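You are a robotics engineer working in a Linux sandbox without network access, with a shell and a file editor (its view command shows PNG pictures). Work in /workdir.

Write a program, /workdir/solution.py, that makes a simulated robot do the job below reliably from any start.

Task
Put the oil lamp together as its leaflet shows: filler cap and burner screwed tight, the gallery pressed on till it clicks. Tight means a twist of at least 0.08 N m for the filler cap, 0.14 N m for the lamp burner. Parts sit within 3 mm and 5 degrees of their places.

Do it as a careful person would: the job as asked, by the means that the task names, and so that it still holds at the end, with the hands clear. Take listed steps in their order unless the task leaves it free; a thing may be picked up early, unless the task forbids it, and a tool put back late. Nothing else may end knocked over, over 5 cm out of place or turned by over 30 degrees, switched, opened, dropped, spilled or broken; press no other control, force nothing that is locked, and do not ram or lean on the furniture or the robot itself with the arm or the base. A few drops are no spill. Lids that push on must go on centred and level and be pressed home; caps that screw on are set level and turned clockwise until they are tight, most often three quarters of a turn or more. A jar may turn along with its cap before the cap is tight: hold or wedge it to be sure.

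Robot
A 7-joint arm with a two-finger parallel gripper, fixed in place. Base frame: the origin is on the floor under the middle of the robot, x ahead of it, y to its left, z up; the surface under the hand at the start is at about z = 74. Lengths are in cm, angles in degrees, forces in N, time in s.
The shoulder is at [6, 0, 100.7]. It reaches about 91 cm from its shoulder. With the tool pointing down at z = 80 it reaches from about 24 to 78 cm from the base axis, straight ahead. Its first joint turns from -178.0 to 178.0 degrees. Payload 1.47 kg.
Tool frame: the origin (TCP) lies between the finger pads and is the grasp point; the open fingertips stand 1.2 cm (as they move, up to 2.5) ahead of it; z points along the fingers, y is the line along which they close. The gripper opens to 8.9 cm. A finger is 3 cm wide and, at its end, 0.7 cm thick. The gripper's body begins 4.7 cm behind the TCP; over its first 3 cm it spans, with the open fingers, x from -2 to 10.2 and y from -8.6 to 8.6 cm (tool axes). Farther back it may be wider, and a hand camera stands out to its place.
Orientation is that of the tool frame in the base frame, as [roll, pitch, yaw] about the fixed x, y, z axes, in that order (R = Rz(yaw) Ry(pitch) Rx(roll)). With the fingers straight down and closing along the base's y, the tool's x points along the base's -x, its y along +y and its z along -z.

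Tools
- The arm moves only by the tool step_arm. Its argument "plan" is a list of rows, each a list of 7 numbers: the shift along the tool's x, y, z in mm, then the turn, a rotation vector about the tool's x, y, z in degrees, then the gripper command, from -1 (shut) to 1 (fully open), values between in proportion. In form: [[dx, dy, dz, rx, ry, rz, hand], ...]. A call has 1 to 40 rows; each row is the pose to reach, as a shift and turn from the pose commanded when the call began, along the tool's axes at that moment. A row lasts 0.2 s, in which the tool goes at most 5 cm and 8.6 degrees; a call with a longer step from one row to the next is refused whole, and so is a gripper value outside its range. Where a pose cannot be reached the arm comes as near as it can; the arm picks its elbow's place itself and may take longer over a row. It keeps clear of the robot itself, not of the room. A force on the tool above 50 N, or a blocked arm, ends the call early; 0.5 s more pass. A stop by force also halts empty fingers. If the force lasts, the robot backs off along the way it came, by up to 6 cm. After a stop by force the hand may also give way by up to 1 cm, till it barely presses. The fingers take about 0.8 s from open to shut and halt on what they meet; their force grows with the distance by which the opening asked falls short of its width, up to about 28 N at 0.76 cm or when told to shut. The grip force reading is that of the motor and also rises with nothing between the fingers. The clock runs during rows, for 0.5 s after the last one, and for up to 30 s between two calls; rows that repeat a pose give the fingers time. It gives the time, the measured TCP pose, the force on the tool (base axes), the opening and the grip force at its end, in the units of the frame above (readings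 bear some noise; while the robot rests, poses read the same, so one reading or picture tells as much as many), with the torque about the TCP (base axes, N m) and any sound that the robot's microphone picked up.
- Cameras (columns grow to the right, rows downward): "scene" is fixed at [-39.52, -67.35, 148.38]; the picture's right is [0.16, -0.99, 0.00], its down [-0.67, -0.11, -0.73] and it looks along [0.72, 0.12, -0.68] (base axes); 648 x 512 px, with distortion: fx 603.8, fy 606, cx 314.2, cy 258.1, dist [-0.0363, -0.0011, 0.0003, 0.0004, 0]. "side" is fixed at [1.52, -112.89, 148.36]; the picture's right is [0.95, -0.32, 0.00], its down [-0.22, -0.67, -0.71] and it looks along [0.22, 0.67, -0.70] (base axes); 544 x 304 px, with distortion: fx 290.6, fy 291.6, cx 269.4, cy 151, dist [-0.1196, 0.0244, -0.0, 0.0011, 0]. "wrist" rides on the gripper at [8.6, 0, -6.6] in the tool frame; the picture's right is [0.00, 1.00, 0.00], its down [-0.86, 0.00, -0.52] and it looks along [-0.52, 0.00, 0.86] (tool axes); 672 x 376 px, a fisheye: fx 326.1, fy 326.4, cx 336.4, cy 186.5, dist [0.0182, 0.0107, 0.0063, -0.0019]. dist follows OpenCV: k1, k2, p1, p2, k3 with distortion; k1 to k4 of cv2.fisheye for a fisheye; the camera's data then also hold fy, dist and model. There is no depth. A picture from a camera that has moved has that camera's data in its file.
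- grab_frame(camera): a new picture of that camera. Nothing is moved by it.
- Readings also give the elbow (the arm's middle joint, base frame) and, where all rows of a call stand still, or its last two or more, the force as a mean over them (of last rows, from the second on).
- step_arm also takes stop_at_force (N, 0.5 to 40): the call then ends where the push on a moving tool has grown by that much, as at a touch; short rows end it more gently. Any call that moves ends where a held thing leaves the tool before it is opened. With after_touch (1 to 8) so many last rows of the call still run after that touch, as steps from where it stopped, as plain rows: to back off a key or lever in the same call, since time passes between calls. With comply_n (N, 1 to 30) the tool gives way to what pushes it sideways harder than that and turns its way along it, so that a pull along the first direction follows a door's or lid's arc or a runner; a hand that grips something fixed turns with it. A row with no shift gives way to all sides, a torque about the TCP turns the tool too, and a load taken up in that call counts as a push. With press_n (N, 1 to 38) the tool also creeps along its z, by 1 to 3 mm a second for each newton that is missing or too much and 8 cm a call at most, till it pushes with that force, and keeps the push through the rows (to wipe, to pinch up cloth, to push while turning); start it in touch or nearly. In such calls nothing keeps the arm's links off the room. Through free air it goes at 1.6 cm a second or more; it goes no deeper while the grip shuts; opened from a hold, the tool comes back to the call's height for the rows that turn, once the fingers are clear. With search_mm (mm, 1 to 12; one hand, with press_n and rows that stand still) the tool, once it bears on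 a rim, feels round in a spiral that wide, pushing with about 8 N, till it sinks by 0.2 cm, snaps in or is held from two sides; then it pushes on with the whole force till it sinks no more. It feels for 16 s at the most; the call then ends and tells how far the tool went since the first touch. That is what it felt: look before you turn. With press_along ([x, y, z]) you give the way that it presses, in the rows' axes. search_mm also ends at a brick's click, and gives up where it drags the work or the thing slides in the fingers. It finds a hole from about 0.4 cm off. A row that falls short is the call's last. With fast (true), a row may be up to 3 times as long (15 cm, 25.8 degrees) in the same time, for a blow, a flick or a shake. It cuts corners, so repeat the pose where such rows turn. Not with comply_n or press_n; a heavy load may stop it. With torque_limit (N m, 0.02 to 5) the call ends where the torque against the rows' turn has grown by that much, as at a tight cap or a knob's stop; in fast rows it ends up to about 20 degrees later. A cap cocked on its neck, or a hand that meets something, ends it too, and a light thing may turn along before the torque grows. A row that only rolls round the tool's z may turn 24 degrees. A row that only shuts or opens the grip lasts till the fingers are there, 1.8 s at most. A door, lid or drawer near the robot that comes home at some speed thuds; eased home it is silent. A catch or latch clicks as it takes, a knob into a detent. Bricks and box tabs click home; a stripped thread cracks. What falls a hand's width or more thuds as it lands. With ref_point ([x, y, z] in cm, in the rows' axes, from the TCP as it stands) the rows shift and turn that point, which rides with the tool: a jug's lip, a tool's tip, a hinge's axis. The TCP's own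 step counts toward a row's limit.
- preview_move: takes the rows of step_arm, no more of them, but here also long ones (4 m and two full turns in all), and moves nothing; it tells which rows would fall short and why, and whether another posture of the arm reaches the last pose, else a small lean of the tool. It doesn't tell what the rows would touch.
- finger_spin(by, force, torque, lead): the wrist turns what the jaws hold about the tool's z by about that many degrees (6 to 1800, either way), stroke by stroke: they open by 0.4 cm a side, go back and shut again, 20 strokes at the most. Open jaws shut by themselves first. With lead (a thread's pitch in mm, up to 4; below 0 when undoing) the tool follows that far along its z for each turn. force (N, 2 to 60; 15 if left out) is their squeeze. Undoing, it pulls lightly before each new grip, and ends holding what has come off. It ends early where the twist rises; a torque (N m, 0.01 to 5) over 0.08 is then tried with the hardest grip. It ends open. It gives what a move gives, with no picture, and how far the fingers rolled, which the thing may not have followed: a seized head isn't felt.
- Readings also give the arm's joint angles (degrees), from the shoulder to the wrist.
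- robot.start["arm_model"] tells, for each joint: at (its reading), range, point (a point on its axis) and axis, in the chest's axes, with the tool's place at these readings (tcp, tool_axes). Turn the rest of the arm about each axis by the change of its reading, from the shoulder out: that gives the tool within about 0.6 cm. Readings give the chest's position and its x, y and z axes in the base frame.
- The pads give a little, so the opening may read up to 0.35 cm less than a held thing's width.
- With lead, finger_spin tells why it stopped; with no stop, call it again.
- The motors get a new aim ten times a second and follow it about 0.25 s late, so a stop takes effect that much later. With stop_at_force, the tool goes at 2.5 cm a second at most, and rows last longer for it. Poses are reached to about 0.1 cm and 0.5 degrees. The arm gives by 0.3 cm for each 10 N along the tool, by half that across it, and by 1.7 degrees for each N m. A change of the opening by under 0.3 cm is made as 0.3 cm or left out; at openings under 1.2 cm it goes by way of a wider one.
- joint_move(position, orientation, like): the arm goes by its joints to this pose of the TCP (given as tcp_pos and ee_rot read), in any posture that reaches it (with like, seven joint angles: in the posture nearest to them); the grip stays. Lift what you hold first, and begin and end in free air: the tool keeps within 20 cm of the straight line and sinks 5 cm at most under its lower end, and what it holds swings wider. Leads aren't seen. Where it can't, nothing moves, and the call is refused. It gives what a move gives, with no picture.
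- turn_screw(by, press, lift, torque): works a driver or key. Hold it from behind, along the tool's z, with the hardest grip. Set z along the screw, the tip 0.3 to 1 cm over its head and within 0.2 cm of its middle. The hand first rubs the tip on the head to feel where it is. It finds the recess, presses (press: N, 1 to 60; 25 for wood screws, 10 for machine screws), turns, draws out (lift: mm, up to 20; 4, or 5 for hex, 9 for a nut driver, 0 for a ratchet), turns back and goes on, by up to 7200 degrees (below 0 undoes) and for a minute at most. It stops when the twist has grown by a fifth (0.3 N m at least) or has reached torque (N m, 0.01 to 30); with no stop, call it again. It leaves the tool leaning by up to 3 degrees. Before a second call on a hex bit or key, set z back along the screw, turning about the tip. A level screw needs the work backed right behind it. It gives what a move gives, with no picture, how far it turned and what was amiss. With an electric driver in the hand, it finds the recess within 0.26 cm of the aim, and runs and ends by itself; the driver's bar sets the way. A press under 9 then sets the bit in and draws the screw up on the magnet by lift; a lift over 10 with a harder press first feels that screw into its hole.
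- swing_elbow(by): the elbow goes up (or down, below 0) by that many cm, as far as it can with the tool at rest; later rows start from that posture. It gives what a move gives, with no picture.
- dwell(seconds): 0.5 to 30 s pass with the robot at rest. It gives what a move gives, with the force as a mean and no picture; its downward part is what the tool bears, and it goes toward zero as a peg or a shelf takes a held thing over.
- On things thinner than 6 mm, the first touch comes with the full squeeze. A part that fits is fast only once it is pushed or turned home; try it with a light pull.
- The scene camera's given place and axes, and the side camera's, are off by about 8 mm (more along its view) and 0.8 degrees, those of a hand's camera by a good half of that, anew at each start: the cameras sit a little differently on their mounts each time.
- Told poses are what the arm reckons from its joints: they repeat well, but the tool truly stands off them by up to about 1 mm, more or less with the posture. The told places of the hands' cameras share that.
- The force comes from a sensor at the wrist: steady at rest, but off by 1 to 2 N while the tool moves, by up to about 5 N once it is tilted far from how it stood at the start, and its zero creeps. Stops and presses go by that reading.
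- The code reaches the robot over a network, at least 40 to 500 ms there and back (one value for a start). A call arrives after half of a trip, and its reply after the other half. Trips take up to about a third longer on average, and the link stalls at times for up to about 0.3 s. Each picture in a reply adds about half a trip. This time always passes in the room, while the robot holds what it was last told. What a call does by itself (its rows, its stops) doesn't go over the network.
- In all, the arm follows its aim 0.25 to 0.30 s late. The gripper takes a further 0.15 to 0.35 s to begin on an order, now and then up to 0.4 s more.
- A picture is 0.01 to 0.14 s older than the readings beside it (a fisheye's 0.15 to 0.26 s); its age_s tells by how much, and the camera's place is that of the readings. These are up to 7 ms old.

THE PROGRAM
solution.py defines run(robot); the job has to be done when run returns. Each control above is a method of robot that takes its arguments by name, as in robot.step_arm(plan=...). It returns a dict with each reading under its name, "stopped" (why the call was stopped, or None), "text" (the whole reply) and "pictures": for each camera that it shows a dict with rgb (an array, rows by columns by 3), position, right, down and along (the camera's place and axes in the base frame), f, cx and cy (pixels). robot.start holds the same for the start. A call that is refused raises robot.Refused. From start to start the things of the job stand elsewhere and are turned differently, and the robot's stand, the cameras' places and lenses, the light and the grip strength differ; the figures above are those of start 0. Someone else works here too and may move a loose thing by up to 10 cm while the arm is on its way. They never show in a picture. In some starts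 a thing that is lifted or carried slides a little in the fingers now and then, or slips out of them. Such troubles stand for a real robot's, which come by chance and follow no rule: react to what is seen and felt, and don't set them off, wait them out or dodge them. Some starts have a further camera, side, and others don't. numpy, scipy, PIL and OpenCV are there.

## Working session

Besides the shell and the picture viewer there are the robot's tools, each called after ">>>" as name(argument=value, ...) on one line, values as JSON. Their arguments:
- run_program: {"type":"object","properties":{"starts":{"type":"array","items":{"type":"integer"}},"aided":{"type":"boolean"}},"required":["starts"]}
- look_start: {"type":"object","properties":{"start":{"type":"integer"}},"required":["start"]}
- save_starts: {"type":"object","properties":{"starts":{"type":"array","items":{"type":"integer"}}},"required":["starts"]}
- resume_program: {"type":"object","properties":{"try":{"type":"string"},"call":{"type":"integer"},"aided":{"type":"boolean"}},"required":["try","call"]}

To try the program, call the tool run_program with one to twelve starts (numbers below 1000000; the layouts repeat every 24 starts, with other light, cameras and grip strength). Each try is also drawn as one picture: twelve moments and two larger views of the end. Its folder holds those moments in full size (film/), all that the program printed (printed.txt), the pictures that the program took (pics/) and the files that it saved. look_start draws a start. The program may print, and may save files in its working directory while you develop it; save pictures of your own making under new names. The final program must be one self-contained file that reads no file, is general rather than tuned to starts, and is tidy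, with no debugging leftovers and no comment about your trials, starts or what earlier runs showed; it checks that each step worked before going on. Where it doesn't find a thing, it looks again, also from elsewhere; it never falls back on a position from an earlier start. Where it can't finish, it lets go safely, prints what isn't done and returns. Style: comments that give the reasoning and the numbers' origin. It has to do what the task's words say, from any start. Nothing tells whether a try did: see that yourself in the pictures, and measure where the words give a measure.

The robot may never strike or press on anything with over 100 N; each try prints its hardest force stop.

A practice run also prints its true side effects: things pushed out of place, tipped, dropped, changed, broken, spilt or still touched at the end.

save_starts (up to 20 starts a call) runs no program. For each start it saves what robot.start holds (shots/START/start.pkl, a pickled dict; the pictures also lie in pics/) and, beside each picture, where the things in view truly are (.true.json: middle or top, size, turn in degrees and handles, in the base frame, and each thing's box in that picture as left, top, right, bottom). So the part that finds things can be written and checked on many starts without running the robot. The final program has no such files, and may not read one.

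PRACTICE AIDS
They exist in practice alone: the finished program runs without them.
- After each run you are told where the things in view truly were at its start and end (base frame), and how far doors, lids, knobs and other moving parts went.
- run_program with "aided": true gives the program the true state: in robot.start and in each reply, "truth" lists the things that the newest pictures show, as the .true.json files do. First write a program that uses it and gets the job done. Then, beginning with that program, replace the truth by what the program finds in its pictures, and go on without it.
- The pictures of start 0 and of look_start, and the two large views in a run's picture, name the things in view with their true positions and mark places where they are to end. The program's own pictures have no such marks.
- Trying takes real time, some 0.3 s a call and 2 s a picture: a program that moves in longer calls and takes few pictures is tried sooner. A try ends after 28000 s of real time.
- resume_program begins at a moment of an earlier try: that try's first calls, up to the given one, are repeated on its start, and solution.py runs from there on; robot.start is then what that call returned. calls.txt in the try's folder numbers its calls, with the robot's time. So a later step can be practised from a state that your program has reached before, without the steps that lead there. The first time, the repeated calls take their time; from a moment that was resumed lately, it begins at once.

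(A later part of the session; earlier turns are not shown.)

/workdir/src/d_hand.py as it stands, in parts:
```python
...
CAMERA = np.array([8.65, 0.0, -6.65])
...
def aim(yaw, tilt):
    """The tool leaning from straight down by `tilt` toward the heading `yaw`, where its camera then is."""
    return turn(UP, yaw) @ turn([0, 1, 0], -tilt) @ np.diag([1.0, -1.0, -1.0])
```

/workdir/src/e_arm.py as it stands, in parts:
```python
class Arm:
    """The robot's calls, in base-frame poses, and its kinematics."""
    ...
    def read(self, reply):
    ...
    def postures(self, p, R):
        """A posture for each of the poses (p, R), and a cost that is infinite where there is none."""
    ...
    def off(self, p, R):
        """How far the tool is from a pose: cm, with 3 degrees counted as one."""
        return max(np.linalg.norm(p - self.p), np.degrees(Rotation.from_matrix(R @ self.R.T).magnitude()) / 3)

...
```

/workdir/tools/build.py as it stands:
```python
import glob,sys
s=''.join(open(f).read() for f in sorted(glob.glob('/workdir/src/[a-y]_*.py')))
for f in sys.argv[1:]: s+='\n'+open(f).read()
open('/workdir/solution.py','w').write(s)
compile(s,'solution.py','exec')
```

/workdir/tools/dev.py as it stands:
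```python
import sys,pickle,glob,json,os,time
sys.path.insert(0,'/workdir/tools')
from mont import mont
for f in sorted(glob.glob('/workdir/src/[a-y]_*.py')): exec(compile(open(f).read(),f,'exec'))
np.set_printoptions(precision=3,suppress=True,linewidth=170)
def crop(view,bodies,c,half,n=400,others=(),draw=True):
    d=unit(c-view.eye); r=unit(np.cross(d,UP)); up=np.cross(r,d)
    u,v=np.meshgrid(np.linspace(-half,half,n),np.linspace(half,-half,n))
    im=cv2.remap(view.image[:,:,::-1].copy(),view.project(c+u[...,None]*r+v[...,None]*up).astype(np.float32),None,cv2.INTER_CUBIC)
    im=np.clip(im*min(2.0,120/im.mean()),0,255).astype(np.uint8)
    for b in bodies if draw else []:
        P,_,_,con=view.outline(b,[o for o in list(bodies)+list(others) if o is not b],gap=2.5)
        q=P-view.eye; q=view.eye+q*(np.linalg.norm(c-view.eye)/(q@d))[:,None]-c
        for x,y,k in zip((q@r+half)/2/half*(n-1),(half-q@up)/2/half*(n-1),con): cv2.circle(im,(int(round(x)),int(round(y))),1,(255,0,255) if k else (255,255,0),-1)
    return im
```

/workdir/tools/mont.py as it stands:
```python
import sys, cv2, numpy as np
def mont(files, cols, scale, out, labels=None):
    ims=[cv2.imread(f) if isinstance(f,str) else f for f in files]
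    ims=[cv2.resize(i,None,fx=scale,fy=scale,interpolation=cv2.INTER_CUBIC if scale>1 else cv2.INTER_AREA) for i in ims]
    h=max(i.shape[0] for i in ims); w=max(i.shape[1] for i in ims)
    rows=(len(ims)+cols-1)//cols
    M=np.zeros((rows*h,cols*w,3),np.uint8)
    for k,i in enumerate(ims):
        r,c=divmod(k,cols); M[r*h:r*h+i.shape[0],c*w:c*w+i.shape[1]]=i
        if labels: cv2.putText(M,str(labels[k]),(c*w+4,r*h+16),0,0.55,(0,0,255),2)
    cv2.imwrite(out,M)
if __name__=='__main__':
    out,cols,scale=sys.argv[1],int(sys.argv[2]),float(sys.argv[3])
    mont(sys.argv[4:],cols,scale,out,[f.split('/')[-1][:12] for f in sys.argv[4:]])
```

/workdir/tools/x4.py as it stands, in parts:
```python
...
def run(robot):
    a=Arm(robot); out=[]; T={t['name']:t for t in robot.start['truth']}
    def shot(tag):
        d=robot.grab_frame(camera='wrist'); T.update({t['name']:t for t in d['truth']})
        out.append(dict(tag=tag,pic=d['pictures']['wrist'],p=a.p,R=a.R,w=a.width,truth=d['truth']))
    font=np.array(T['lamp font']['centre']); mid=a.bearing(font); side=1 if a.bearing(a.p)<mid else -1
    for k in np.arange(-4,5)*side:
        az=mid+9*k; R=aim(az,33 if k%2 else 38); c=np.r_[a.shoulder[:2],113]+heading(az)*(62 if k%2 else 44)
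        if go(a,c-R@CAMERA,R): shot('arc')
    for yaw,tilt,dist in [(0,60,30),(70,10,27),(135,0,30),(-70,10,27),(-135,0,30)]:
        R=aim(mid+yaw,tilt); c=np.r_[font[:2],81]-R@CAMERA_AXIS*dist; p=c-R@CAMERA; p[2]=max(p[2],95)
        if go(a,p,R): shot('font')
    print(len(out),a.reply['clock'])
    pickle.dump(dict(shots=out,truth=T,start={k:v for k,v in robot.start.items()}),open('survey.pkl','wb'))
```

>>> run_program(starts=[0,1,2,3,4,5,6,7,8,9,10,11], aided=true)

```text
start 0: the program ran to its end; ended at 29 s after 16 calls; force stops 0; side effects: none; picture: runs/020_start0/film.png
truly, at the start (base frame, cm): lamp font middle [40.2, -46.8, 80.8], turned -34.0 degrees; tube wick middle [45.9, -22.8, 75.1], turned -125.0 degrees; shade ring middle [68.7, -25.3, 75.9], turned -124.0 degrees; flame spreader middle [65.4, -36.7, 76.7], turned -100.0 degrees; lamp chimney middle [5.1, -50.5, 76.5], turned 70.0 degrees; lamp shade middle [26.5, -74.7, 79.5], turned -84.0 degrees; dust cover middle [24.2, -56.3, 76.4], turned -75.0 degrees; filler cap middle [62.5, -16.0, 75.9], turned 90.0 degrees; lamp burner middle [52.4, -29.9, 77.3], turned 43.0 degrees; chimney gallery middle [57.6, -34.7, 76.5], turned -124.0 degrees; shade board middle [24.4, -66.8, 74.5], turned -135.0 degrees
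truly, at the end (base frame, cm): lamp font middle [40.2, -46.8, 80.8], turned -34.0 degrees; tube wick middle [45.9, -22.8, 75.1], turned -125.0 degrees; shade ring middle [68.7, -25.3, 75.9], turned -124.0 degrees; flame spreader middle [65.4, -36.7, 76.7], turned -100.0 degrees; lamp chimney middle [5.1, -50.5, 76.5], turned 70.0 degrees; lamp shade middle [26.5, -74.7, 79.5], turned -84.0 degrees; dust cover middle [24.2, -56.3, 76.4], turned -75.0 degrees; filler cap middle [62.5, -16.0, 75.9], turned 90.0 degrees; lamp burner middle [52.4, -29.9, 77.3], turned 43.0 degrees; chimney gallery middle [57.6, -34.7, 76.5], turned -124.0 degrees; shade board middle [24.4, -66.8, 74.5], turned -135.0 degrees; burner board middle [61.9, -27.4, 75.3], turned -124.0 degrees; oil lamp leaflet middle [43.7, -86.2, 87.3], turned -135.0 degrees
8 28.1

start 1: the program ran to its end; ended at 32 s after 16 calls; force stops 0; side effects: none; picture: runs/020_start1/film.png
truly, at the start (base frame, cm): lamp font middle [65.9, -4.7, 80.8], turned -162.0 degrees; tube wick middle [73.4, 13.8, 77.0], turned 68.0 degrees; shade ring middle [71.1, 29.6, 75.9], turned 86.0 degrees; flame spreader middle [51.7, 22.6, 76.7], turned 163.0 degrees; lamp chimney middle [51.3, -37.4, 82.2], turned 69.0 degrees; lamp shade middle [71.3, -25.5, 79.5], turned -20.0 degrees; dust cover middle [67.2, -42.6, 76.4], turned 97.0 degrees; filler cap middle [57.5, 26.0, 75.9], turned 156.0 degrees; lamp burner middle [51.8, 33.6, 77.3], turned 118.0 degrees; chimney gallery middle [64.7, 14.2, 76.5], turned -81.0 degrees; burner board middle [62.6, 23.2, 75.3], turned -95.0 degrees
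truly, at the end (base frame, cm): lamp font middle [65.9, -4.7, 80.8], turned -162.0 degrees; tube wick middle [73.4, 13.8, 77.0], turned 68.0 degrees; shade ring middle [71.1, 29.6, 75.9], turned 86.0 degrees; flame spreader middle [51.7, 22.6, 76.7], turned 163.0 degrees; lamp chimney middle [51.3, -37.4, 82.2], turned 69.0 degrees; lamp shade middle [71.3, -25.5, 79.5], turned -20.0 degrees; dust cover middle [67.2, -42.6, 76.4], turned 97.0 degrees; filler cap middle [57.5, 26.0, 75.9], turned 156.0 degrees; lamp burner middle [51.8, 33.6, 77.3], turned 118.0 degrees; chimney gallery middle [64.7, 14.2, 76.5], turned -81.0 degrees; shade board middle [63.7, -32.2, 74.5], turned -93.0 degrees; burner board middle [62.6, 23.2, 75.3], turned -95.0 degrees; oil lamp leaflet middle [91.5, -31.5, 87.3], turned -89.0 degrees
8 31.5

start 2: the program ran to its end; ended at 39 s after 18 calls; force stops 0; side effects: none; picture: runs/020_start2/film.png
truly, at the start (base frame, cm): lamp font middle [71.1, -4.7, 80.8], turned -84.0 degrees; tube wick middle [54.4, 28.9, 77.0], turned 65.0 degrees; shade ring middle [65.9, 33.2, 75.9], turned 16.0 degrees; flame spreader middle [72.7, 13.3, 76.7], turned 23.0 degrees; lamp chimney middle [53.0, -38.7, 82.2], turned -109.0 degrees; lamp shade middle [55.7, -22.5, 79.5], turned 102.0 degrees; dust cover middle [63.8, -38.0, 76.4], turned -69.0 degrees; filler cap middle [64.6, 21.2, 75.9], turned -168.0 degrees; lamp burner middle [50.5, 16.5, 77.1], turned 128.0 degrees; chimney gallery middle [77.3, 19.5, 76.5], turned 83.0 degrees; burner board middle [64.4, 19.8, 75.3], turned -87.0 degrees
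truly, at the end (base frame, cm): lamp font middle [71.1, -4.7, 80.8], turned -84.0 degrees; tube wick middle [54.4, 28.9, 77.0], turned 65.0 degrees; shade ring middle [65.9, 33.2, 75.9], turned 16.0 degrees; flame spreader middle [72.7, 13.3, 76.7], turned 23.0 degrees; lamp chimney middle [53.0, -38.7, 82.2], turned -109.0 degrees; lamp shade middle [55.7, -22.5, 79.5], turned 102.0 degrees; dust cover middle [63.8, -38.0, 76.4], turned -69.0 degrees; filler cap middle [64.6, 21.2, 75.9], turned -168.0 degrees; lamp burner middle [50.5, 16.5, 77.1], turned 128.0 degrees; chimney gallery middle [77.3, 19.5, 76.5], turned 83.0 degrees; shade board middle [63.0, -30.3, 74.5], turned -81.0 degrees; oil lamp leaflet middle [91.6, -26.8, 87.3], turned -88.0 degrees; burner board middle [64.4, 19.8, 75.3], turned -87.0 degrees; treat puzzle leaflet middle [91.9, 20.0, 87.3], turned -90.0 degrees
9 37.9

start 3: the program ran to its end; ended at 36 s after 18 calls; force stops 0; side effects: none; picture: runs/020_start3/film.png
truly, at the start (base frame, cm): lamp font middle [45.3, -52.1, 80.8], turned -36.0 degrees; tube wick middle [56.8, -23.8, 77.0], turned 16.0 degrees; shade ring middle [72.5, -24.9, 75.9], turned -57.0 degrees; flame spreader middle [64.2, -39.1, 76.7], turned -47.0 degrees; lamp chimney middle [8.0, -67.5, 82.2], turned 33.0 degrees; lamp shade middle [27.1, -73.0, 79.5], turned -136.0 degrees; dust cover middle [17.5, -57.4, 76.4], turned -103.0 degrees; filler cap middle [63.0, -17.2, 75.9], turned 166.0 degrees; lamp burner middle [48.1, -27.5, 77.3], turned -24.0 degrees; chimney gallery middle [58.6, -37.9, 76.5], turned -35.0 degrees; shade board middle [23.4, -67.9, 74.5], turned -129.0 degrees
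truly, at the end (base frame, cm): lamp font middle [45.3, -52.1, 80.8], turned -36.0 degrees; tube wick middle [56.8, -23.8, 77.0], turned 16.0 degrees; shade ring middle [72.5, -24.9, 75.9], turned -57.0 degrees; flame spreader middle [64.2, -39.1, 76.7], turned -47.0 degrees; lamp chimney middle [8.0, -67.5, 82.2], turned 33.0 degrees; lamp shade middle [27.1, -73.0, 79.5], turned -136.0 degrees; dust cover middle [17.5, -57.4, 76.4], turned -103.0 degrees; filler cap middle [63.0, -17.2, 75.9], turned 166.0 degrees; lamp burner middle [48.1, -27.5, 77.3], turned -24.0 degrees; chimney gallery middle [58.6, -37.9, 76.5], turned -35.0 degrees; shade board middle [23.4, -67.9, 74.5], turned -129.0 degrees; oil lamp leaflet middle [40.6, -88.3, 87.3], turned -134.0 degrees; burner board middle [62.6, -29.3, 75.3], turned -130.0 degrees; treat puzzle leaflet middle [79.1, -50.8, 87.3], turned -135.0 degrees
9 34.9

start 4: the program ran to its end; ended at 25 s after 16 calls; force stops 0; side effects: none; picture: runs/020_start4/film.png
truly, at the start (base frame, cm): lamp font middle [39.6, -51.0, 80.8], turned -47.0 degrees; tube wick middle [59.3, -29.9, 77.0], turned 53.0 degrees; shade ring middle [74.2, -33.5, 75.9], turned -104.0 degrees; flame spreader middle [60.2, -43.6, 75.8], turned -10.0 degrees; lamp chimney middle [20.3, -61.5, 82.2], turned 38.0 degrees; lamp shade middle [27.5, -78.0, 79.5], turned -133.0 degrees; dust cover middle [16.2, -68.2, 76.4], turned -36.0 degrees; filler cap middle [58.9, -21.4, 75.9], turned -42.0 degrees; lamp burner middle [51.6, -34.0, 77.3], turned -137.0 degrees; chimney gallery middle [58.0, -38.6, 76.5], turned -129.0 degrees
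truly, at the end (base frame, cm): lamp font middle [39.6, -51.0, 80.8], turned -47.0 degrees; tube wick middle [59.3, -29.9, 77.0], turned 53.0 degrees; shade ring middle [74.2, -33.5, 75.9], turned -104.0 degrees; flame spreader middle [60.2, -43.6, 75.8], turned -10.0 degrees; lamp chimney middle [20.3, -61.5, 82.2], turned 38.0 degrees; lamp shade middle [27.5, -78.0, 79.5], turned -133.0 degrees; dust cover middle [16.2, -68.2, 76.4], turned -36.0 degrees; filler cap middle [58.9, -21.4, 75.9], turned -42.0 degrees; lamp burner middle [51.6, -34.0, 77.3], turned -137.0 degrees; chimney gallery middle [58.0, -38.6, 76.5], turned -129.0 degrees; shade board middle [24.3, -72.9, 74.5], turned -126.0 degrees; burner board middle [62.5, -35.3, 75.3], turned -137.0 degrees
8 24.7

start 5: the program ran to its end; ended at 27 s after 16 calls; force stops 0; side effects: none; picture: runs/020_start5/film.png
truly, at the start (base frame, cm): lamp font middle [68.4, -5.4, 80.8], turned -62.0 degrees; tube wick middle [54.3, 29.2, 77.0], turned 96.0 degrees; shade ring middle [70.8, 25.0, 75.9], turned -90.0 degrees; flame spreader middle [60.9, 20.8, 76.7], turned 91.0 degrees; lamp chimney middle [55.3, -29.6, 82.2], turned -163.0 degrees; lamp shade middle [51.0, -44.3, 79.1], turned 135.0 degrees; dust cover middle [67.9, -39.1, 76.4], turned -40.0 degrees; filler cap middle [76.5, 12.6, 75.9], turned 137.0 degrees; lamp burner middle [52.1, 14.4, 77.1], turned -63.0 degrees; chimney gallery middle [66.8, 13.8, 76.5], turned -13.0 degrees; shade board middle [63.8, -29.6, 74.5], turned -91.0 degrees
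truly, at the end (base frame, cm): lamp font middle [68.4, -5.4, 80.8], turned -62.0 degrees; tube wick middle [54.3, 29.2, 77.0], turned 96.0 degrees; shade ring middle [70.8, 25.0, 75.9], turned -90.0 degrees; flame spreader middle [60.9, 20.8, 76.7], turned 91.0 degrees; lamp chimney middle [55.3, -29.6, 82.2], turned -163.0 degrees; lamp shade middle [51.0, -44.3, 79.1], turned 135.0 degrees; dust cover middle [67.9, -39.1, 76.4], turned -40.0 degrees; filler cap middle [76.5, 12.6, 75.9], turned 137.0 degrees; lamp burner middle [52.1, 14.4, 77.1], turned -63.0 degrees; chimney gallery middle [66.8, 13.8, 76.5], turned -13.0 degrees; shade board middle [63.8, -29.6, 74.5], turned -91.0 degrees; oil lamp leaflet middle [89.2, -31.5, 87.3], turned -89.0 degrees; burner board middle [66.3, 19.5, 75.3], turned -90.0 degrees; treat puzzle leaflet middle [91.9, 20.0, 87.3], turned -90.0 degrees
8 26.9

start 6: the program ran to its end; ended at 29 s after 16 calls; force stops 0; side effects: none; picture: runs/020_start6/film.png
truly, at the start (base frame, cm): lamp font middle [65.7, -19.0, 80.8], turned 75.0 degrees; tube wick middle [66.6, 3.3, 77.0], turned -95.0 degrees; shade ring middle [70.1, 19.1, 75.8], turned 128.0 degrees; flame spreader middle [72.6, -2.3, 76.7], turned -7.0 degrees; lamp chimney middle [54.1, -58.1, 82.2], turned -23.0 degrees; lamp shade middle [70.1, -52.2, 79.5], turned 24.0 degrees; dust cover middle [53.8, -49.6, 76.4], turned -111.0 degrees; filler cap middle [70.7, 4.5, 75.9], turned -177.0 degrees; lamp burner middle [53.1, 18.0, 77.1], turned 70.0 degrees; chimney gallery middle [53.5, 0.8, 76.5], turned -126.0 degrees
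truly, at the end (base frame, cm): lamp font middle [65.7, -19.0, 80.8], turned 75.0 degrees; tube wick middle [66.6, 3.3, 77.0], turned -95.0 degrees; shade ring middle [70.1, 19.1, 75.8], turned 128.0 degrees; flame spreader middle [72.6, -2.3, 76.7], turned -7.0 degrees; lamp chimney middle [54.1, -58.1, 82.2], turned -23.0 degrees; lamp shade middle [70.1, -52.2, 79.5], turned 24.0 degrees; dust cover middle [53.8, -49.6, 76.4], turned -111.0 degrees; filler cap middle [70.7, 4.5, 75.9], turned -177.0 degrees; lamp burner middle [53.1, 18.0, 77.1], turned 70.0 degrees; chimney gallery middle [53.5, 0.8, 76.5], turned -126.0 degrees; burner board middle [65.2, 4.3, 75.3], turned -90.0 degrees; shade board middle [64.1, -49.8, 74.5], turned -91.0 degrees; oil lamp leaflet middle [91.5, -43.1, 87.3], turned -89.0 degrees
8 28.2

start 7: the program ran to its end; ended at 27 s after 16 calls; force stops 0; side effects: none; picture: runs/020_start7/film.png
truly, at the start (base frame, cm): lamp font middle [32.9, -51.0, 80.8], turned 128.0 degrees; tube wick middle [49.0, -25.6, 77.0], turned -39.0 degrees; shade ring middle [67.0, -32.7, 75.9], turned -20.0 degrees; flame spreader middle [55.1, -25.9, 76.7], turned -91.0 degrees; lamp chimney middle [1.6, -76.4, 82.2], turned 71.0 degrees; lamp shade middle [29.0, -72.7, 79.5], turned 159.0 degrees; dust cover middle [11.9, -59.2, 75.9], turned -65.0 degrees; filler cap middle [50.3, -34.8, 75.9], turned 85.0 degrees; lamp burner middle [42.5, -30.4, 77.1], turned -88.0 degrees; chimney gallery middle [52.3, -45.0, 76.5], turned 101.0 degrees; burner board middle [54.4, -38.3, 75.3], turned -134.0 degrees
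truly, at the end (base frame, cm): lamp font middle [32.9, -51.0, 80.8], turned 128.0 degrees; tube wick middle [49.0, -25.6, 77.0], turned -39.0 degrees; shade ring middle [67.0, -32.7, 75.9], turned -20.0 degrees; flame spreader middle [55.1, -25.9, 76.7], turned -91.0 degrees; lamp chimney middle [1.6, -76.4, 82.2], turned 71.0 degrees; lamp shade middle [29.0, -72.7, 79.5], turned 159.0 degrees; dust cover middle [11.9, -59.2, 75.9], turned -65.0 degrees; filler cap middle [50.3, -34.8, 75.9], turned 85.0 degrees; lamp burner middle [42.5, -30.4, 77.1], turned -88.0 degrees; chimney gallery middle [52.3, -45.0, 76.5], turned 101.0 degrees; shade board middle [17.3, -73.9, 74.5], turned -135.0 degrees; burner board middle [54.4, -38.3, 75.3], turned -134.0 degrees
8 27.2

start 8: the program ran to its end; ended at 35 s after 18 calls; force stops 0; side effects: none; picture: runs/020_start8/film.png
truly, at the start (base frame, cm): lamp font middle [56.2, 43.0, 80.8], turned 33.0 degrees; tube wick middle [19.4, 60.8, 77.0], turned -71.0 degrees; shade ring middle [35.4, 64.9, 75.9], turned -52.0 degrees; flame spreader middle [44.9, 58.5, 76.7], turned 90.0 degrees; lamp chimney middle [73.1, 8.1, 82.2], turned -79.0 degrees; lamp shade middle [75.5, 31.8, 79.5], turned -69.0 degrees; dust cover middle [62.3, 17.5, 76.4], turned 63.0 degrees; filler cap middle [25.1, 61.6, 75.9], turned 175.0 degrees; lamp burner middle [29.5, 49.9, 77.3], turned 51.0 degrees; chimney gallery middle [40.5, 53.6, 76.5], turned 152.0 degrees
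truly, at the end (base frame, cm): lamp font middle [56.2, 43.0, 80.8], turned 33.0 degrees; tube wick middle [19.4, 60.8, 77.0], turned -71.0 degrees; shade ring middle [35.4, 64.9, 75.9], turned -52.0 degrees; flame spreader middle [44.9, 58.5, 76.7], turned 90.0 degrees; lamp chimney middle [73.1, 8.1, 82.2], turned -79.0 degrees; lamp shade middle [75.5, 31.8, 79.5], turned -69.0 degrees; dust cover middle [62.3, 17.5, 76.4], turned 63.0 degrees; filler cap middle [25.1, 61.6, 75.9], turned 175.0 degrees; lamp burner middle [29.5, 49.9, 77.3], turned 51.0 degrees; chimney gallery middle [40.5, 53.6, 76.5], turned 152.0 degrees; shade board middle [73.1, 24.5, 74.5], turned -48.0 degrees; burner board middle [35.2, 57.8, 75.3], turned -52.0 degrees; oil lamp leaflet middle [92.1, 44.0, 87.3], turned -45.0 degrees
9 34.1

start 9: the program ran to its end; ended at 29 s after 17 calls; force stops 0; side effects: none; picture: runs/020_start9/film.png
truly, at the start (base frame, cm): lamp font middle [69.1, -15.1, 80.8], turned 6.0 degrees; tube wick middle [57.8, 9.1, 77.0], turned 145.0 degrees; shade ring middle [67.7, 23.5, 75.9], turned -16.0 degrees; flame spreader middle [56.1, 23.4, 75.8], turned 6.0 degrees; lamp chimney middle [59.6, -53.0, 82.2], turned -119.0 degrees; lamp shade middle [70.5, -34.0, 79.5], turned -173.0 degrees; dust cover middle [51.6, -39.9, 76.4], turned 99.0 degrees; filler cap middle [76.7, 6.8, 75.9], turned 117.0 degrees; lamp burner middle [56.5, 0.2, 77.3], turned -171.0 degrees; chimney gallery middle [53.3, 17.3, 76.5], turned -39.0 degrees; burner board middle [64.7, 9.4, 75.3], turned -93.0 degrees
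truly, at the end (base frame, cm): lamp font middle [69.1, -15.1, 80.8], turned 6.0 degrees; tube wick middle [57.8, 9.1, 77.0], turned 145.0 degrees; shade ring middle [67.7, 23.5, 75.9], turned -16.0 degrees; flame spreader middle [56.1, 23.4, 75.8], turned 6.0 degrees; lamp chimney middle [59.6, -53.0, 82.2], turned -119.0 degrees; lamp shade middle [70.5, -34.0, 79.5], turned -173.0 degrees; dust cover middle [51.6, -39.9, 76.4], turned 99.0 degrees; filler cap middle [76.7, 6.8, 75.9], turned 117.0 degrees; lamp burner middle [56.5, 0.2, 77.3], turned -171.0 degrees; chimney gallery middle [53.3, 17.3, 76.5], turned -39.0 degrees; shade board middle [64.5, -41.5, 74.5], turned -87.0 degrees; burner board middle [64.7, 9.4, 75.3], turned -93.0 degrees; oil lamp leaflet middle [90.8, -40.0, 87.3], turned -86.0 degrees; treat puzzle leaflet middle [91.9, 10.0, 87.3], turned -90.0 degrees
settle 6.0 [ 23.   6. -40.  -0.  27.   1. -13.] 
8 29.1

start 10: the program ran to its end; ended at 32 s after 17 calls; force stops 0; side effects: none; picture: runs/020_start10/film.png
truly, at the start (base frame, cm): lamp font middle [66.7, -2.2, 80.8], turned -88.0 degrees; tube wick middle [77.0, 12.1, 77.0], turned 27.0 degrees; shade ring middle [69.0, 25.5, 75.9], turned -90.0 degrees; flame spreader middle [58.1, 32.3, 76.7], turned 8.0 degrees; lamp chimney middle [56.5, -38.2, 82.2], turned 22.0 degrees; lamp shade middle [58.1, -22.0, 79.5], turned 121.0 degrees; dust cover middle [70.7, -35.5, 76.4], turned 173.0 degrees; filler cap middle [54.3, 33.2, 75.9], turned -1.0 degrees; lamp burner middle [52.9, 14.0, 77.3], turned 75.0 degrees; chimney gallery middle [56.1, 22.7, 76.5], turned 135.0 degrees; burner board middle [64.5, 20.0, 75.3], turned -90.0 degrees
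truly, at the end (base frame, cm): lamp font middle [66.7, -2.2, 80.8], turned -88.0 degrees; tube wick middle [77.0, 12.1, 77.0], turned 27.0 degrees; shade ring middle [69.0, 25.5, 75.9], turned -90.0 degrees; flame spreader middle [58.1, 32.3, 76.7], turned 8.0 degrees; lamp chimney middle [56.5, -38.2, 82.2], turned 22.0 degrees; lamp shade middle [58.1, -22.0, 79.5], turned 121.0 degrees; dust cover middle [70.7, -35.5, 76.4], turned 173.0 degrees; filler cap middle [54.3, 33.2, 75.9], turned -1.0 degrees; lamp burner middle [52.9, 14.0, 77.3], turned 75.0 degrees; chimney gallery middle [56.1, 22.7, 76.5], turned 135.0 degrees; shade board middle [65.9, -28.4, 74.5], turned -83.0 degrees; burner board middle [64.5, 20.0, 75.3], turned -90.0 degrees; oil lamp leaflet middle [91.9, -30.0, 87.3], turned -90.0 degrees; treat puzzle leaflet middle [91.9, 20.0, 87.3], turned -90.0 degrees
settle 10.0 [ 39.  12. -56.  -0.  33.   2. -19.] 
8 31.8

start 11: the program ran to its end; ended at 29 s after 16 calls; force stops 0; side effects: none; picture: runs/020_start11/film.png
truly, at the start (base frame, cm): lamp font middle [70.6, -3.9, 80.8], turned 60.0 degrees; tube wick middle [57.0, 33.9, 77.0], turned 49.0 degrees; shade ring middle [69.4, 33.4, 75.9], turned -17.0 degrees; flame spreader middle [58.7, 13.2, 76.7], turned 123.0 degrees; lamp chimney middle [72.3, -34.4, 82.2], turned -60.0 degrees; lamp shade middle [69.2, -21.6, 79.5], turned 166.0 degrees; dust cover middle [51.6, -28.4, 75.9], turned -60.0 degrees; filler cap middle [64.8, 18.9, 75.9], turned 174.0 degrees; lamp burner middle [50.5, 13.1, 77.1], turned -142.0 degrees; chimney gallery middle [65.0, 11.5, 76.5], turned -90.0 degrees; burner board middle [64.5, 20.0, 75.3], turned -90.0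 degrees
truly, at the end (base frame, cm): lamp font middle [70.6, -3.9, 80.8], turned 60.0 degrees; tube wick middle [57.0, 33.9, 77.0], turned 49.0 degrees; shade ring middle [69.4, 33.4, 75.9], turned -17.0 degrees; flame spreader middle [58.7, 13.2, 76.7], turned 123.0 degrees; lamp chimney middle [72.3, -34.4, 82.2], turned -60.0 degrees; lamp shade middle [69.2, -21.6, 79.5], turned 166.0 degrees; dust cover middle [51.6, -28.4, 75.9], turned -60.0 degrees; filler cap middle [64.8, 18.9, 75.9], turned 174.0 degrees; lamp burner middle [50.5, 13.1, 77.1], turned -142.0 degrees; chimney gallery middle [65.0, 11.5, 76.5], turned -90.0 degrees; shade board middle [65.9, -30.0, 74.5], turned -86.0 degrees; oil lamp leaflet middle [91.9, -30.0, 87.3], turned -90.0 degrees; burner board middle [64.5, 20.0, 75.3], turned -90.0 degrees; treat puzzle leaflet middle [91.9, 20.0, 87.3], turned -90.0 degrees
8 28.7
```

```bash
cd /workdir; cat > /tmp/k.py <<'EOF'
exec(open('/workdir/tools/dev.py').read())
class R: start=pickle.load(open('shots/1/start.pkl','rb'))
a=Arm(R)
for tilt in (15,22,28,33,40,50,60):
  for z in (100,113,120):
    r=np.arange(20,95,0.5); Rr=aim(0,tilt); q,c=a.postures(np.c_[6+r,0*r,0*r+z]-Rr@CAMERA,np.tile(Rr,(len(r),1,1))); ok=np.isfinite(c); print(tilt,z,r[ok].min(),r[c<.3].min(),r[ok].max(),end=' | ')
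  print()
EOF
python3 /tmp/k.py; sed -i 's/R=aim(az,33 if k%2 else 38)/R=aim(az,35 if k%2 else 25)/; s/(62 if k%2 else 44)/(62 if k%2 else 48)/' tools/x4.py;  python3 tools/build.py tools/x4.py
```

```text
15 100 44.5 50.5 83.5 | 15 113 29.0 40.5 79.5 | 15 120 20.0 20.0 76.0 | 
22 100 47.0 53.0 85.5 | 22 113 36.0 45.0 82.0 | 22 120 20.0 34.5 79.0 | 
28 100 49.0 54.5 87.0 | 28 113 40.0 48.0 84.0 | 28 120 20.0 40.0 81.0 | 
33 100 50.0 55.5 87.5 | 33 113 43.0 50.0 85.0 | 33 120 32.0 43.5 82.5 | 
40 100 51.0 56.5 88.5 | 40 113 46.0 52.5 86.5 | 40 120 38.5 47.5 84.5 | 
50 100 51.5 57.0 88.5 | 50 113 49.0 55.0 87.5 | 50 120 44.0 51.0 86.0 | 
60 100 50.0 56.0 88.0 | 60 113 50.0 55.5 87.5 | 60 120 46.5 53.0 86.5 | 
```

>>> run_program(starts=[24,28,29,33,13,14,17,18,21,22,23], aided=true)

```text
start 24: the program ran to its end; ended at 41 s after 26 calls; force stops 0; side effects: none; picture: runs/021_start24/film.png
truly, at the start (base frame, cm): lamp font middle [40.2, -46.8, 80.8], turned -34.0 degrees; tube wick middle [45.9, -22.8, 75.1], turned -125.0 degrees; shade ring middle [68.7, -25.3, 75.9], turned -124.0 degrees; flame spreader middle [65.4, -36.7, 76.7], turned -100.0 degrees; lamp chimney middle [5.1, -50.5, 76.5], turned 70.0 degrees; lamp shade middle [26.5, -74.7, 79.5], turned -84.0 degrees; dust cover middle [24.2, -56.3, 76.4], turned -75.0 degrees; filler cap middle [62.5, -16.0, 75.9], turned 90.0 degrees; lamp burner middle [52.4, -29.9, 77.3], turned 43.0 degrees; chimney gallery middle [57.6, -34.7, 76.5], turned -124.0 degrees
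truly, at the end (base frame, cm): lamp font middle [40.2, -46.8, 80.8], turned -34.0 degrees; tube wick middle [45.9, -22.8, 75.1], turned -125.0 degrees; shade ring middle [68.7, -25.3, 75.9], turned -124.0 degrees; flame spreader middle [65.4, -36.7, 76.7], turned -100.0 degrees; lamp chimney middle [5.1, -50.5, 76.5], turned 70.0 degrees; lamp shade middle [26.5, -74.7, 79.5], turned -84.0 degrees; dust cover middle [24.2, -56.3, 76.4], turned -75.0 degrees; filler cap middle [62.5, -16.0, 75.9], turned 90.0 degrees; lamp burner middle [52.4, -29.9, 77.3], turned 43.0 degrees; chimney gallery middle [57.6, -34.7, 76.5], turned -124.0 degrees; shade board middle [24.4, -66.8, 74.5], turned -135.0 degrees; burner board middle [61.9, -27.4, 75.3], turned -124.0 degrees; oil lamp leaflet middle [43.8, -86.2, 87.3], turned -135.0 degrees
13 40.3

start 28: the program ran to its end; ended at 37 s after 26 calls; force stops 0; side effects: none; picture: runs/021_start28/film.png
truly, at the start (base frame, cm): lamp font middle [39.5, -51.0, 80.8], turned -47.0 degrees; tube wick middle [59.3, -29.9, 77.0], turned 53.0 degrees; shade ring middle [74.2, -33.6, 75.9], turned -104.0 degrees; flame spreader middle [60.2, -43.7, 75.8], turned -10.0 degrees; lamp chimney middle [20.3, -61.5, 82.2], turned 38.0 degrees; lamp shade middle [27.4, -78.0, 79.5], turned -133.0 degrees; dust cover middle [16.1, -68.2, 76.4], turned -36.0 degrees; filler cap middle [58.9, -21.5, 75.9], turned -42.0 degrees; lamp burner middle [51.6, -34.0, 77.3], turned -137.0 degrees; chimney gallery middle [58.0, -38.6, 76.5], turned -129.0 degrees
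truly, at the end (base frame, cm): lamp font middle [39.5, -51.0, 80.8], turned -47.0 degrees; tube wick middle [59.3, -29.9, 77.0], turned 53.0 degrees; shade ring middle [74.2, -33.6, 75.9], turned -104.0 degrees; flame spreader middle [60.2, -43.7, 75.8], turned -10.0 degrees; lamp chimney middle [20.3, -61.5, 82.2], turned 38.0 degrees; lamp shade middle [27.4, -78.0, 79.5], turned -133.0 degrees; dust cover middle [16.1, -68.2, 76.4], turned -36.0 degrees; filler cap middle [58.9, -21.5, 75.9], turned -42.0 degrees; lamp burner middle [51.6, -34.0, 77.3], turned -137.0 degrees; chimney gallery middle [58.0, -38.6, 76.5], turned -129.0 degrees; shade board middle [24.3, -72.9, 74.5], turned -126.0 degrees; burner board middle [62.5, -35.4, 75.3], turned -137.0 degrees
13 37.0

start 29: the program ran to its end; ended at 39 s after 28 calls; force stops 0; side effects: none; picture: runs/021_start29/film.png
truly, at the start (base frame, cm): lamp font middle [68.4, -5.4, 80.8], turned -62.0 degrees; tube wick middle [54.3, 29.2, 77.0], turned 96.0 degrees; shade ring middle [70.8, 25.0, 75.9], turned -90.0 degrees; flame spreader middle [60.9, 20.8, 76.7], turned 91.0 degrees; lamp chimney middle [55.3, -29.6, 82.2], turned -163.0 degrees; lamp shade middle [51.0, -44.3, 79.1], turned 135.0 degrees; dust cover middle [67.9, -39.1, 76.4], turned -40.0 degrees; filler cap middle [76.5, 12.6, 75.9], turned 137.0 degrees; lamp burner middle [52.1, 14.4, 77.1], turned -63.0 degrees; chimney gallery middle [66.8, 13.8, 76.5], turned -13.0 degrees
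truly, at the end (base frame, cm): lamp font middle [68.4, -5.4, 80.8], turned -62.0 degrees; tube wick middle [54.3, 29.2, 77.0], turned 96.0 degrees; shade ring middle [70.8, 25.0, 75.9], turned -90.0 degrees; flame spreader middle [60.9, 20.8, 76.7], turned 91.0 degrees; lamp chimney middle [55.3, -29.6, 82.2], turned -163.0 degrees; lamp shade middle [51.0, -44.3, 79.1], turned 135.0 degrees; dust cover middle [67.9, -39.1, 76.4], turned -40.0 degrees; filler cap middle [76.5, 12.6, 75.9], turned 137.0 degrees; lamp burner middle [52.1, 14.4, 77.1], turned -63.0 degrees; chimney gallery middle [66.8, 13.8, 76.5], turned -13.0 degrees; shade board middle [63.8, -29.6, 74.5], turned -91.0 degrees; oil lamp leaflet middle [89.2, -31.5, 87.3], turned -89.0 degrees; burner board middle [66.3, 19.5, 75.3], turned -90.0 degrees; treat puzzle leaflet middle [91.9, 20.0, 87.3], turned -90.0 degrees
settle 7.0 [-28.  -3.  25.  -0.  20.   2. -15.] 
settle 6.0 [ 25.   4. -36.   1.  21.  -0. -11.] 
13 39.2

start 33: the program ran to its end; ended at 40 s after 26 calls; force stops 0; side effects: none; picture: runs/021_start33/film.png
truly, at the start (base frame, cm): lamp font middle [69.1, -15.1, 80.8], turned 6.0 degrees; tube wick middle [57.8, 9.1, 77.0], turned 145.0 degrees; shade ring middle [67.7, 23.5, 75.9], turned -16.0 degrees; flame spreader middle [56.1, 23.4, 75.8], turned 6.0 degrees; lamp chimney middle [59.6, -53.0, 82.2], turned -119.0 degrees; lamp shade middle [70.5, -34.0, 79.5], turned -173.0 degrees; dust cover middle [51.6, -39.9, 76.4], turned 99.0 degrees; filler cap middle [76.7, 6.8, 75.9], turned 117.0 degrees; lamp burner middle [56.5, 0.2, 77.3], turned -171.0 degrees; chimney gallery middle [53.3, 17.3, 76.5], turned -39.0 degrees
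truly, at the end (base frame, cm): lamp font middle [69.1, -15.1, 80.8], turned 6.0 degrees; tube wick middle [57.8, 9.1, 77.0], turned 145.0 degrees; shade ring middle [67.7, 23.5, 75.9], turned -16.0 degrees; flame spreader middle [56.1, 23.4, 75.8], turned 6.0 degrees; lamp chimney middle [59.6, -53.0, 82.2], turned -119.0 degrees; lamp shade middle [70.5, -34.0, 79.5], turned -173.0 degrees; dust cover middle [51.6, -39.9, 76.4], turned 99.0 degrees; filler cap middle [76.7, 6.8, 75.9], turned 117.0 degrees; lamp burner middle [56.5, 0.2, 77.3], turned -171.0 degrees; chimney gallery middle [53.3, 17.3, 76.5], turned -39.0 degrees; shade board middle [64.5, -41.5, 74.5], turned -87.0 degrees; burner board middle [64.7, 9.4, 75.3], turned -93.0 degrees; oil lamp leaflet middle [90.8, -40.0, 87.3], turned -86.0 degrees; treat puzzle leaflet middle [91.9, 10.0, 87.3], turned -90.0 degrees
13 39.8

start 13: the program ran to its end; ended at 35 s after 26 calls; force stops 0; side effects: none; picture: runs/021_start13/film.png
truly, at the start (base frame, cm): lamp font middle [34.2, -55.5, 80.8], turned -22.0 degrees; tube wick middle [57.6, -23.2, 77.0], turned -152.0 degrees; shade ring middle [64.6, -36.6, 75.9], turned -118.0 degrees; flame spreader middle [49.5, -29.8, 76.7], turned -58.0 degrees; lamp chimney middle [0.7, -76.0, 82.2], turned 63.0 degrees; lamp shade middle [23.8, -80.6, 79.5], turned 134.0 degrees; dust cover middle [11.0, -64.1, 76.4], turned -52.0 degrees; filler cap middle [55.0, -27.5, 75.9], turned -108.0 degrees; lamp burner middle [40.4, -31.7, 77.1], turned -81.0 degrees; chimney gallery middle [50.0, -43.2, 76.5], turned 26.0 degrees; shade board middle [17.1, -73.9, 74.5], turned -137.0 degrees
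truly, at the end (base frame, cm): lamp font middle [34.2, -55.5, 80.8], turned -22.0 degrees; tube wick middle [57.6, -23.2, 77.0], turned -152.0 degrees; shade ring middle [64.6, -36.6, 75.9], turned -118.0 degrees; flame spreader middle [49.5, -29.8, 76.7], turned -58.0 degrees; lamp chimney middle [0.7, -76.0, 82.2], turned 63.0 degrees; lamp shade middle [23.8, -80.6, 79.5], turned 134.0 degrees; dust cover middle [11.0, -64.1, 76.4], turned -52.0 degrees; filler cap middle [55.0, -27.5, 75.9], turned -108.0 degrees; lamp burner middle [40.4, -31.7, 77.1], turned -81.0 degrees; chimney gallery middle [50.0, -43.2, 76.5], turned 26.0 degrees; shade board middle [17.1, -73.9, 74.5], turned -137.0 degrees; burner board middle [54.2, -37.3, 75.3], turned -131.0 degrees; oil lamp leaflet middle [36.7, -93.2, 87.3], turned -135.0 degrees
13 34.7

start 14: the program ran to its end; ended at 39 s after 27 calls; force stops 0; side effects: none; picture: runs/021_start14/film.png
truly, at the start (base frame, cm): lamp font middle [67.9, -15.2, 80.8], turned 115.0 degrees; tube wick middle [56.2, 9.5, 77.0], turned 121.0 degrees; shade ring middle [71.3, 17.5, 75.9], turned -106.0 degrees; flame spreader middle [55.8, 23.4, 75.9], turned -177.0 degrees; lamp chimney middle [56.5, -40.3, 82.2], turned -103.0 degrees; lamp shade middle [70.7, -42.8, 79.5], turned 143.0 degrees; dust cover middle [50.7, -50.0, 75.9], turned -91.0 degrees; filler cap middle [53.8, 17.2, 75.9], turned 132.0 degrees; lamp burner middle [55.1, 0.8, 77.3], turned -123.0 degrees; chimney gallery middle [65.0, 1.5, 76.5], turned -90.0 degrees; shade board middle [64.3, -39.9, 74.5], turned -87.0 degrees
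truly, at the end (base frame, cm): lamp font middle [67.9, -15.2, 80.8], turned 115.0 degrees; tube wick middle [56.2, 9.5, 77.0], turned 121.0 degrees; shade ring middle [71.3, 17.5, 75.9], turned -106.0 degrees; flame spreader middle [55.8, 23.4, 75.9], turned -177.0 degrees; lamp chimney middle [56.5, -40.3, 82.2], turned -103.0 degrees; lamp shade middle [70.7, -42.8, 79.5], turned 143.0 degrees; dust cover middle [50.7, -50.0, 75.9], turned -91.0 degrees; filler cap middle [53.8, 17.2, 75.9], turned 132.0 degrees; lamp burner middle [55.1, 0.8, 77.3], turned -123.0 degrees; chimney gallery middle [65.0, 1.5, 76.5], turned -90.0 degrees; shade board middle [64.3, -39.9, 74.5], turned -87.0 degrees; burner board middle [64.5, 10.0, 75.3], turned -90.0 degrees; oil lamp leaflet middle [91.6, -41.1, 87.3], turned -90.0 degrees; treat puzzle leaflet middle [91.9, 10.0, 87.3], turned -90.0 degrees
settle 5.0 [ 22.   5. -35.  -1.  22.   1. -11.] 
13 38.5

start 17: the program ran to its end; ended at 36 s after 26 calls; force stops 0; side effects: none; picture: runs/021_start17/film.png
truly, at the start (base frame, cm): lamp font middle [64.4, -6.0, 80.8], turned -99.0 degrees; tube wick middle [52.8, 22.4, 77.0], turned -94.0 degrees; shade ring middle [70.1, 23.9, 75.9], turned 110.0 degrees; flame spreader middle [69.9, 12.1, 76.7], turned 102.0 degrees; lamp chimney middle [62.1, -43.1, 82.2], turned -3.0 degrees; lamp shade middle [71.9, -31.1, 79.5], turned -114.0 degrees; dust cover middle [52.4, -37.1, 76.4], turned -150.0 degrees; filler cap middle [50.8, 35.7, 75.1], turned -157.0 degrees; lamp burner middle [54.4, 12.7, 77.3], turned -95.0 degrees; chimney gallery middle [63.3, 10.4, 76.5], turned -95.0 degrees
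truly, at the end (base frame, cm): lamp font middle [64.4, -6.0, 80.8], turned -99.0 degrees; tube wick middle [52.8, 22.4, 77.0], turned -94.0 degrees; shade ring middle [70.1, 23.9, 75.9], turned 110.0 degrees; flame spreader middle [69.9, 12.1, 76.7], turned 102.0 degrees; lamp chimney middle [62.1, -43.1, 82.2], turned -3.0 degrees; lamp shade middle [71.9, -31.1, 79.5], turned -114.0 degrees; dust cover middle [52.4, -37.1, 76.4], turned -150.0 degrees; filler cap middle [50.8, 35.7, 75.1], turned -157.0 degrees; lamp burner middle [54.4, 12.7, 77.3], turned -95.0 degrees; chimney gallery middle [63.3, 10.4, 76.5], turned -95.0 degrees; shade board middle [63.0, -33.7, 74.5], turned -109.0 degrees; burner board middle [63.4, 19.0, 75.3], turned -95.0 degrees; oil lamp leaflet middle [91.9, -30.0, 87.3], turned -90.0 degrees
13 35.9

start 18: the program ran to its end; ended at 39 s after 25 calls; force stops 0; side effects: none; picture: runs/021_start18/film.png
truly, at the start (base frame, cm): lamp font middle [43.9, -59.5, 80.8], turned 136.0 degrees; tube wick middle [58.0, -22.6, 77.0], turned 114.0 degrees; shade ring middle [68.5, -32.7, 75.9], turned 110.0 degrees; flame spreader middle [60.1, -48.1, 76.7], turned -6.0 degrees; lamp chimney middle [5.9, -67.3, 82.2], turned -159.0 degrees; lamp shade middle [18.1, -79.0, 79.5], turned -26.0 degrees; dust cover middle [11.7, -61.6, 76.4], turned 40.0 degrees; filler cap middle [52.4, -15.7, 74.9], turned -120.0 degrees; lamp burner middle [40.7, -30.4, 77.1], turned 79.0 degrees; chimney gallery middle [50.6, -41.3, 76.5], turned -135.0 degrees; burner board middle [56.2, -35.0, 75.3], turned -135.0 degrees; shade board middle [17.5, -71.6, 74.5], turned -139.0 degrees
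truly, at the end (base frame, cm): lamp font middle [43.9, -59.5, 80.8], turned 136.0 degrees; tube wick middle [58.0, -22.6, 77.0], turned 114.0 degrees; shade ring middle [68.5, -32.7, 75.9], turned 110.0 degrees; flame spreader middle [60.1, -48.1, 76.7], turned -6.0 degrees; lamp chimney middle [5.9, -67.3, 82.2], turned -159.0 degrees; lamp shade middle [18.1, -79.0, 79.5], turned -26.0 degrees; dust cover middle [11.7, -61.6, 76.4], turned 40.0 degrees; filler cap middle [52.4, -15.7, 74.9], turned -120.0 degrees; lamp burner middle [40.7, -30.4, 77.1], turned 79.0 degrees; chimney gallery middle [50.6, -41.3, 76.5], turned -135.0 degrees; oil lamp leaflet middle [41.6, -87.5, 87.3], turned -134.0 degrees; shade board middle [17.5, -71.6, 74.5], turned -139.0 degrees; burner board middle [56.2, -35.0, 75.3], turned -135.0 degrees; treat puzzle leaflet middle [75.6, -54.3, 87.3], turned -135.0 degrees
settle 8.0 [ 30.  -4. -27.  -1. -21.   3.  16.] 
12 38.5

start 21: the program ran to its end; ended at 38 s after 26 calls; force stops 0; side effects: none; picture: runs/021_start21/film.png
truly, at the start (base frame, cm): lamp font middle [35.3, -53.9, 80.8], turned -139.0 degrees; tube wick middle [60.4, -44.5, 77.0], turned 24.0 degrees; shade ring middle [67.5, -32.3, 75.9], turned 3.0 degrees; flame spreader middle [56.9, -40.3, 76.7], turned 102.0 degrees; lamp chimney middle [6.2, -71.2, 82.2], turned -128.0 degrees; lamp shade middle [26.1, -71.4, 79.5], turned -107.0 degrees; dust cover middle [11.0, -64.0, 76.4], turned -26.0 degrees; filler cap middle [42.5, -28.1, 74.9], turned 113.0 degrees; lamp burner middle [47.9, -35.3, 77.3], turned 128.0 degrees; chimney gallery middle [50.6, -45.4, 76.5], turned -147.0 degrees; burner board middle [55.9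, -38.0, 75.3], turned -139.0 degrees
truly, at the end (base frame, cm): lamp font middle [35.3, -53.9, 80.8], turned -139.0 degrees; tube wick middle [60.4, -44.5, 77.0], turned 24.0 degrees; shade ring middle [67.5, -32.3, 75.9], turned 3.0 degrees; flame spreader middle [56.9, -40.3, 76.7], turned 102.0 degrees; lamp chimney middle [6.2, -71.2, 82.2], turned -128.0 degrees; lamp shade middle [26.1, -71.4, 79.5], turned -107.0 degrees; dust cover middle [11.0, -64.0, 76.4], turned -26.0 degrees; filler cap middle [42.5, -28.1, 74.9], turned 113.0 degrees; lamp burner middle [47.9, -35.3, 77.3], turned 128.0 degrees; chimney gallery middle [50.6, -45.4, 76.5], turned -147.0 degrees; shade board middle [18.1, -73.3, 74.5], turned -137.0 degrees; burner board middle [55.9, -38.0, 75.3], turned -139.0 degrees; oil lamp leaflet middle [34.5, -92.4, 87.3], turned -133.0 degrees
13 37.9

start 22: the program ran to its end; ended at 43 s after 27 calls; force stops 0; side effects: none; picture: runs/021_start22/film.png
truly, at the start (base frame, cm): lamp font middle [68.7, -4.3, 80.8], turned 65.0 degrees; tube wick middle [58.2, 21.5, 77.0], turned 4.0 degrees; shade ring middle [63.0, 33.8, 75.9], turned 151.0 degrees; flame spreader middle [73.0, 14.9, 76.7], turned -66.0 degrees; lamp chimney middle [57.6, -41.1, 82.2], turned 58.0 degrees; lamp shade middle [71.6, -35.8, 79.5], turned 70.0 degrees; dust cover middle [53.2, -28.4, 76.4], turned 36.0 degrees; filler cap middle [48.7, 20.1, 74.9], turned -130.0 degrees; lamp burner middle [56.6, 12.5, 77.3], turned -90.0 degrees; chimney gallery middle [65.6, 11.1, 76.5], turned -90.0 degrees
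truly, at the end (base frame, cm): lamp font middle [68.7, -4.3, 80.8], turned 65.0 degrees; tube wick middle [58.2, 21.5, 77.0], turned 4.0 degrees; shade ring middle [63.0, 33.8, 75.9], turned 151.0 degrees; flame spreader middle [73.0, 14.9, 76.7], turned -66.0 degrees; lamp chimney middle [57.6, -41.1, 82.2], turned 58.0 degrees; lamp shade middle [71.6, -35.8, 79.5], turned 70.0 degrees; dust cover middle [53.2, -28.4, 76.4], turned 36.0 degrees; filler cap middle [48.7, 20.1, 74.9], turned -130.0 degrees; lamp burner middle [56.6, 12.5, 77.3], turned -90.0 degrees; chimney gallery middle [65.6, 11.1, 76.5], turned -90.0 degrees; shade board middle [64.0, -29.6, 74.5], turned -96.0 degrees; burner board middle [65.1, 19.6, 75.3], turned -90.0 degrees; oil lamp leaflet middle [91.9, -30.0, 87.3], turned -90.0 degrees; treat puzzle leaflet middle [91.9, 20.0, 87.3], turned -90.0 degrees
settle 6.0 [ 25.  -2. -22.  -1. -17.   2.  13.] 
13 43.0

start 23: the program ran to its end; ended at 37 s after 27 calls; force stops 0; side effects: none; picture: runs/021_start23/film.png
truly, at the start (base frame, cm): lamp font middle [68.9, -16.2, 80.8], turned -119.0 degrees; tube wick middle [49.8, 3.1, 75.2], turned -84.0 degrees; shade ring middle [64.3, 24.2, 75.9], turned 106.0 degrees; flame spreader middle [56.3, 8.1, 76.7], turned -153.0 degrees; lamp chimney middle [54.9, -52.8, 82.2], turned -141.0 degrees; lamp shade middle [72.0, -48.2, 79.5], turned -154.0 degrees; dust cover middle [56.9, -35.3, 76.4], turned -170.0 degrees; filler cap middle [63.5, 11.0, 75.9], turned 25.0 degrees; lamp burner middle [73.3, 11.9, 77.3], turned 161.0 degrees; chimney gallery middle [66.0, 3.9, 76.5], turned -84.0 degrees
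truly, at the end (base frame, cm): lamp font middle [68.9, -16.2, 80.8], turned -119.0 degrees; tube wick middle [49.8, 3.1, 75.2], turned -84.0 degrees; shade ring middle [64.3, 24.2, 75.9], turned 106.0 degrees; flame spreader middle [56.3, 8.1, 76.7], turned -153.0 degrees; lamp chimney middle [54.9, -52.8, 82.2], turned -141.0 degrees; lamp shade middle [72.0, -48.2, 79.5], turned -154.0 degrees; dust cover middle [56.9, -35.3, 76.4], turned -170.0 degrees; filler cap middle [63.5, 11.0, 75.9], turned 25.0 degrees; lamp burner middle [73.3, 11.9, 77.3], turned 161.0 degrees; chimney gallery middle [66.0, 3.9, 76.5], turned -84.0 degrees; shade board middle [65.7, -44.2, 74.5], turned -93.0 degrees; oil lamp leaflet middle [92.1, -40.2, 87.3], turned -90.0 degrees; burner board middle [64.6, 12.3, 75.3], turned -84.0 degrees; treat puzzle leaflet middle [91.9, 10.0, 87.3], turned -90.0 degrees
settle 5.0 [ 21.   4. -34.   0.  23.   0. -11.] 
13 37.3
```

```bash
cd /workdir
cat > /tmp/k.py <<'EOF'
exec(open('/workdir/tools/dev.py').read())
ims=[]
for r in ['24','28','29','14','17','22']:
    d=pickle.load(open(f'runs/021_start{r}/survey.pkl','rb'))
    for k in (2,6):
        im=d['shots'][k]['pic']['rgb'][::-1,::-1]
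        ims.append(im[:,:,::-1].copy())
mont(ims,3,0.8,'v/a.png')
EOF
python3 /tmp/k.py
```

```text
(no output)
```

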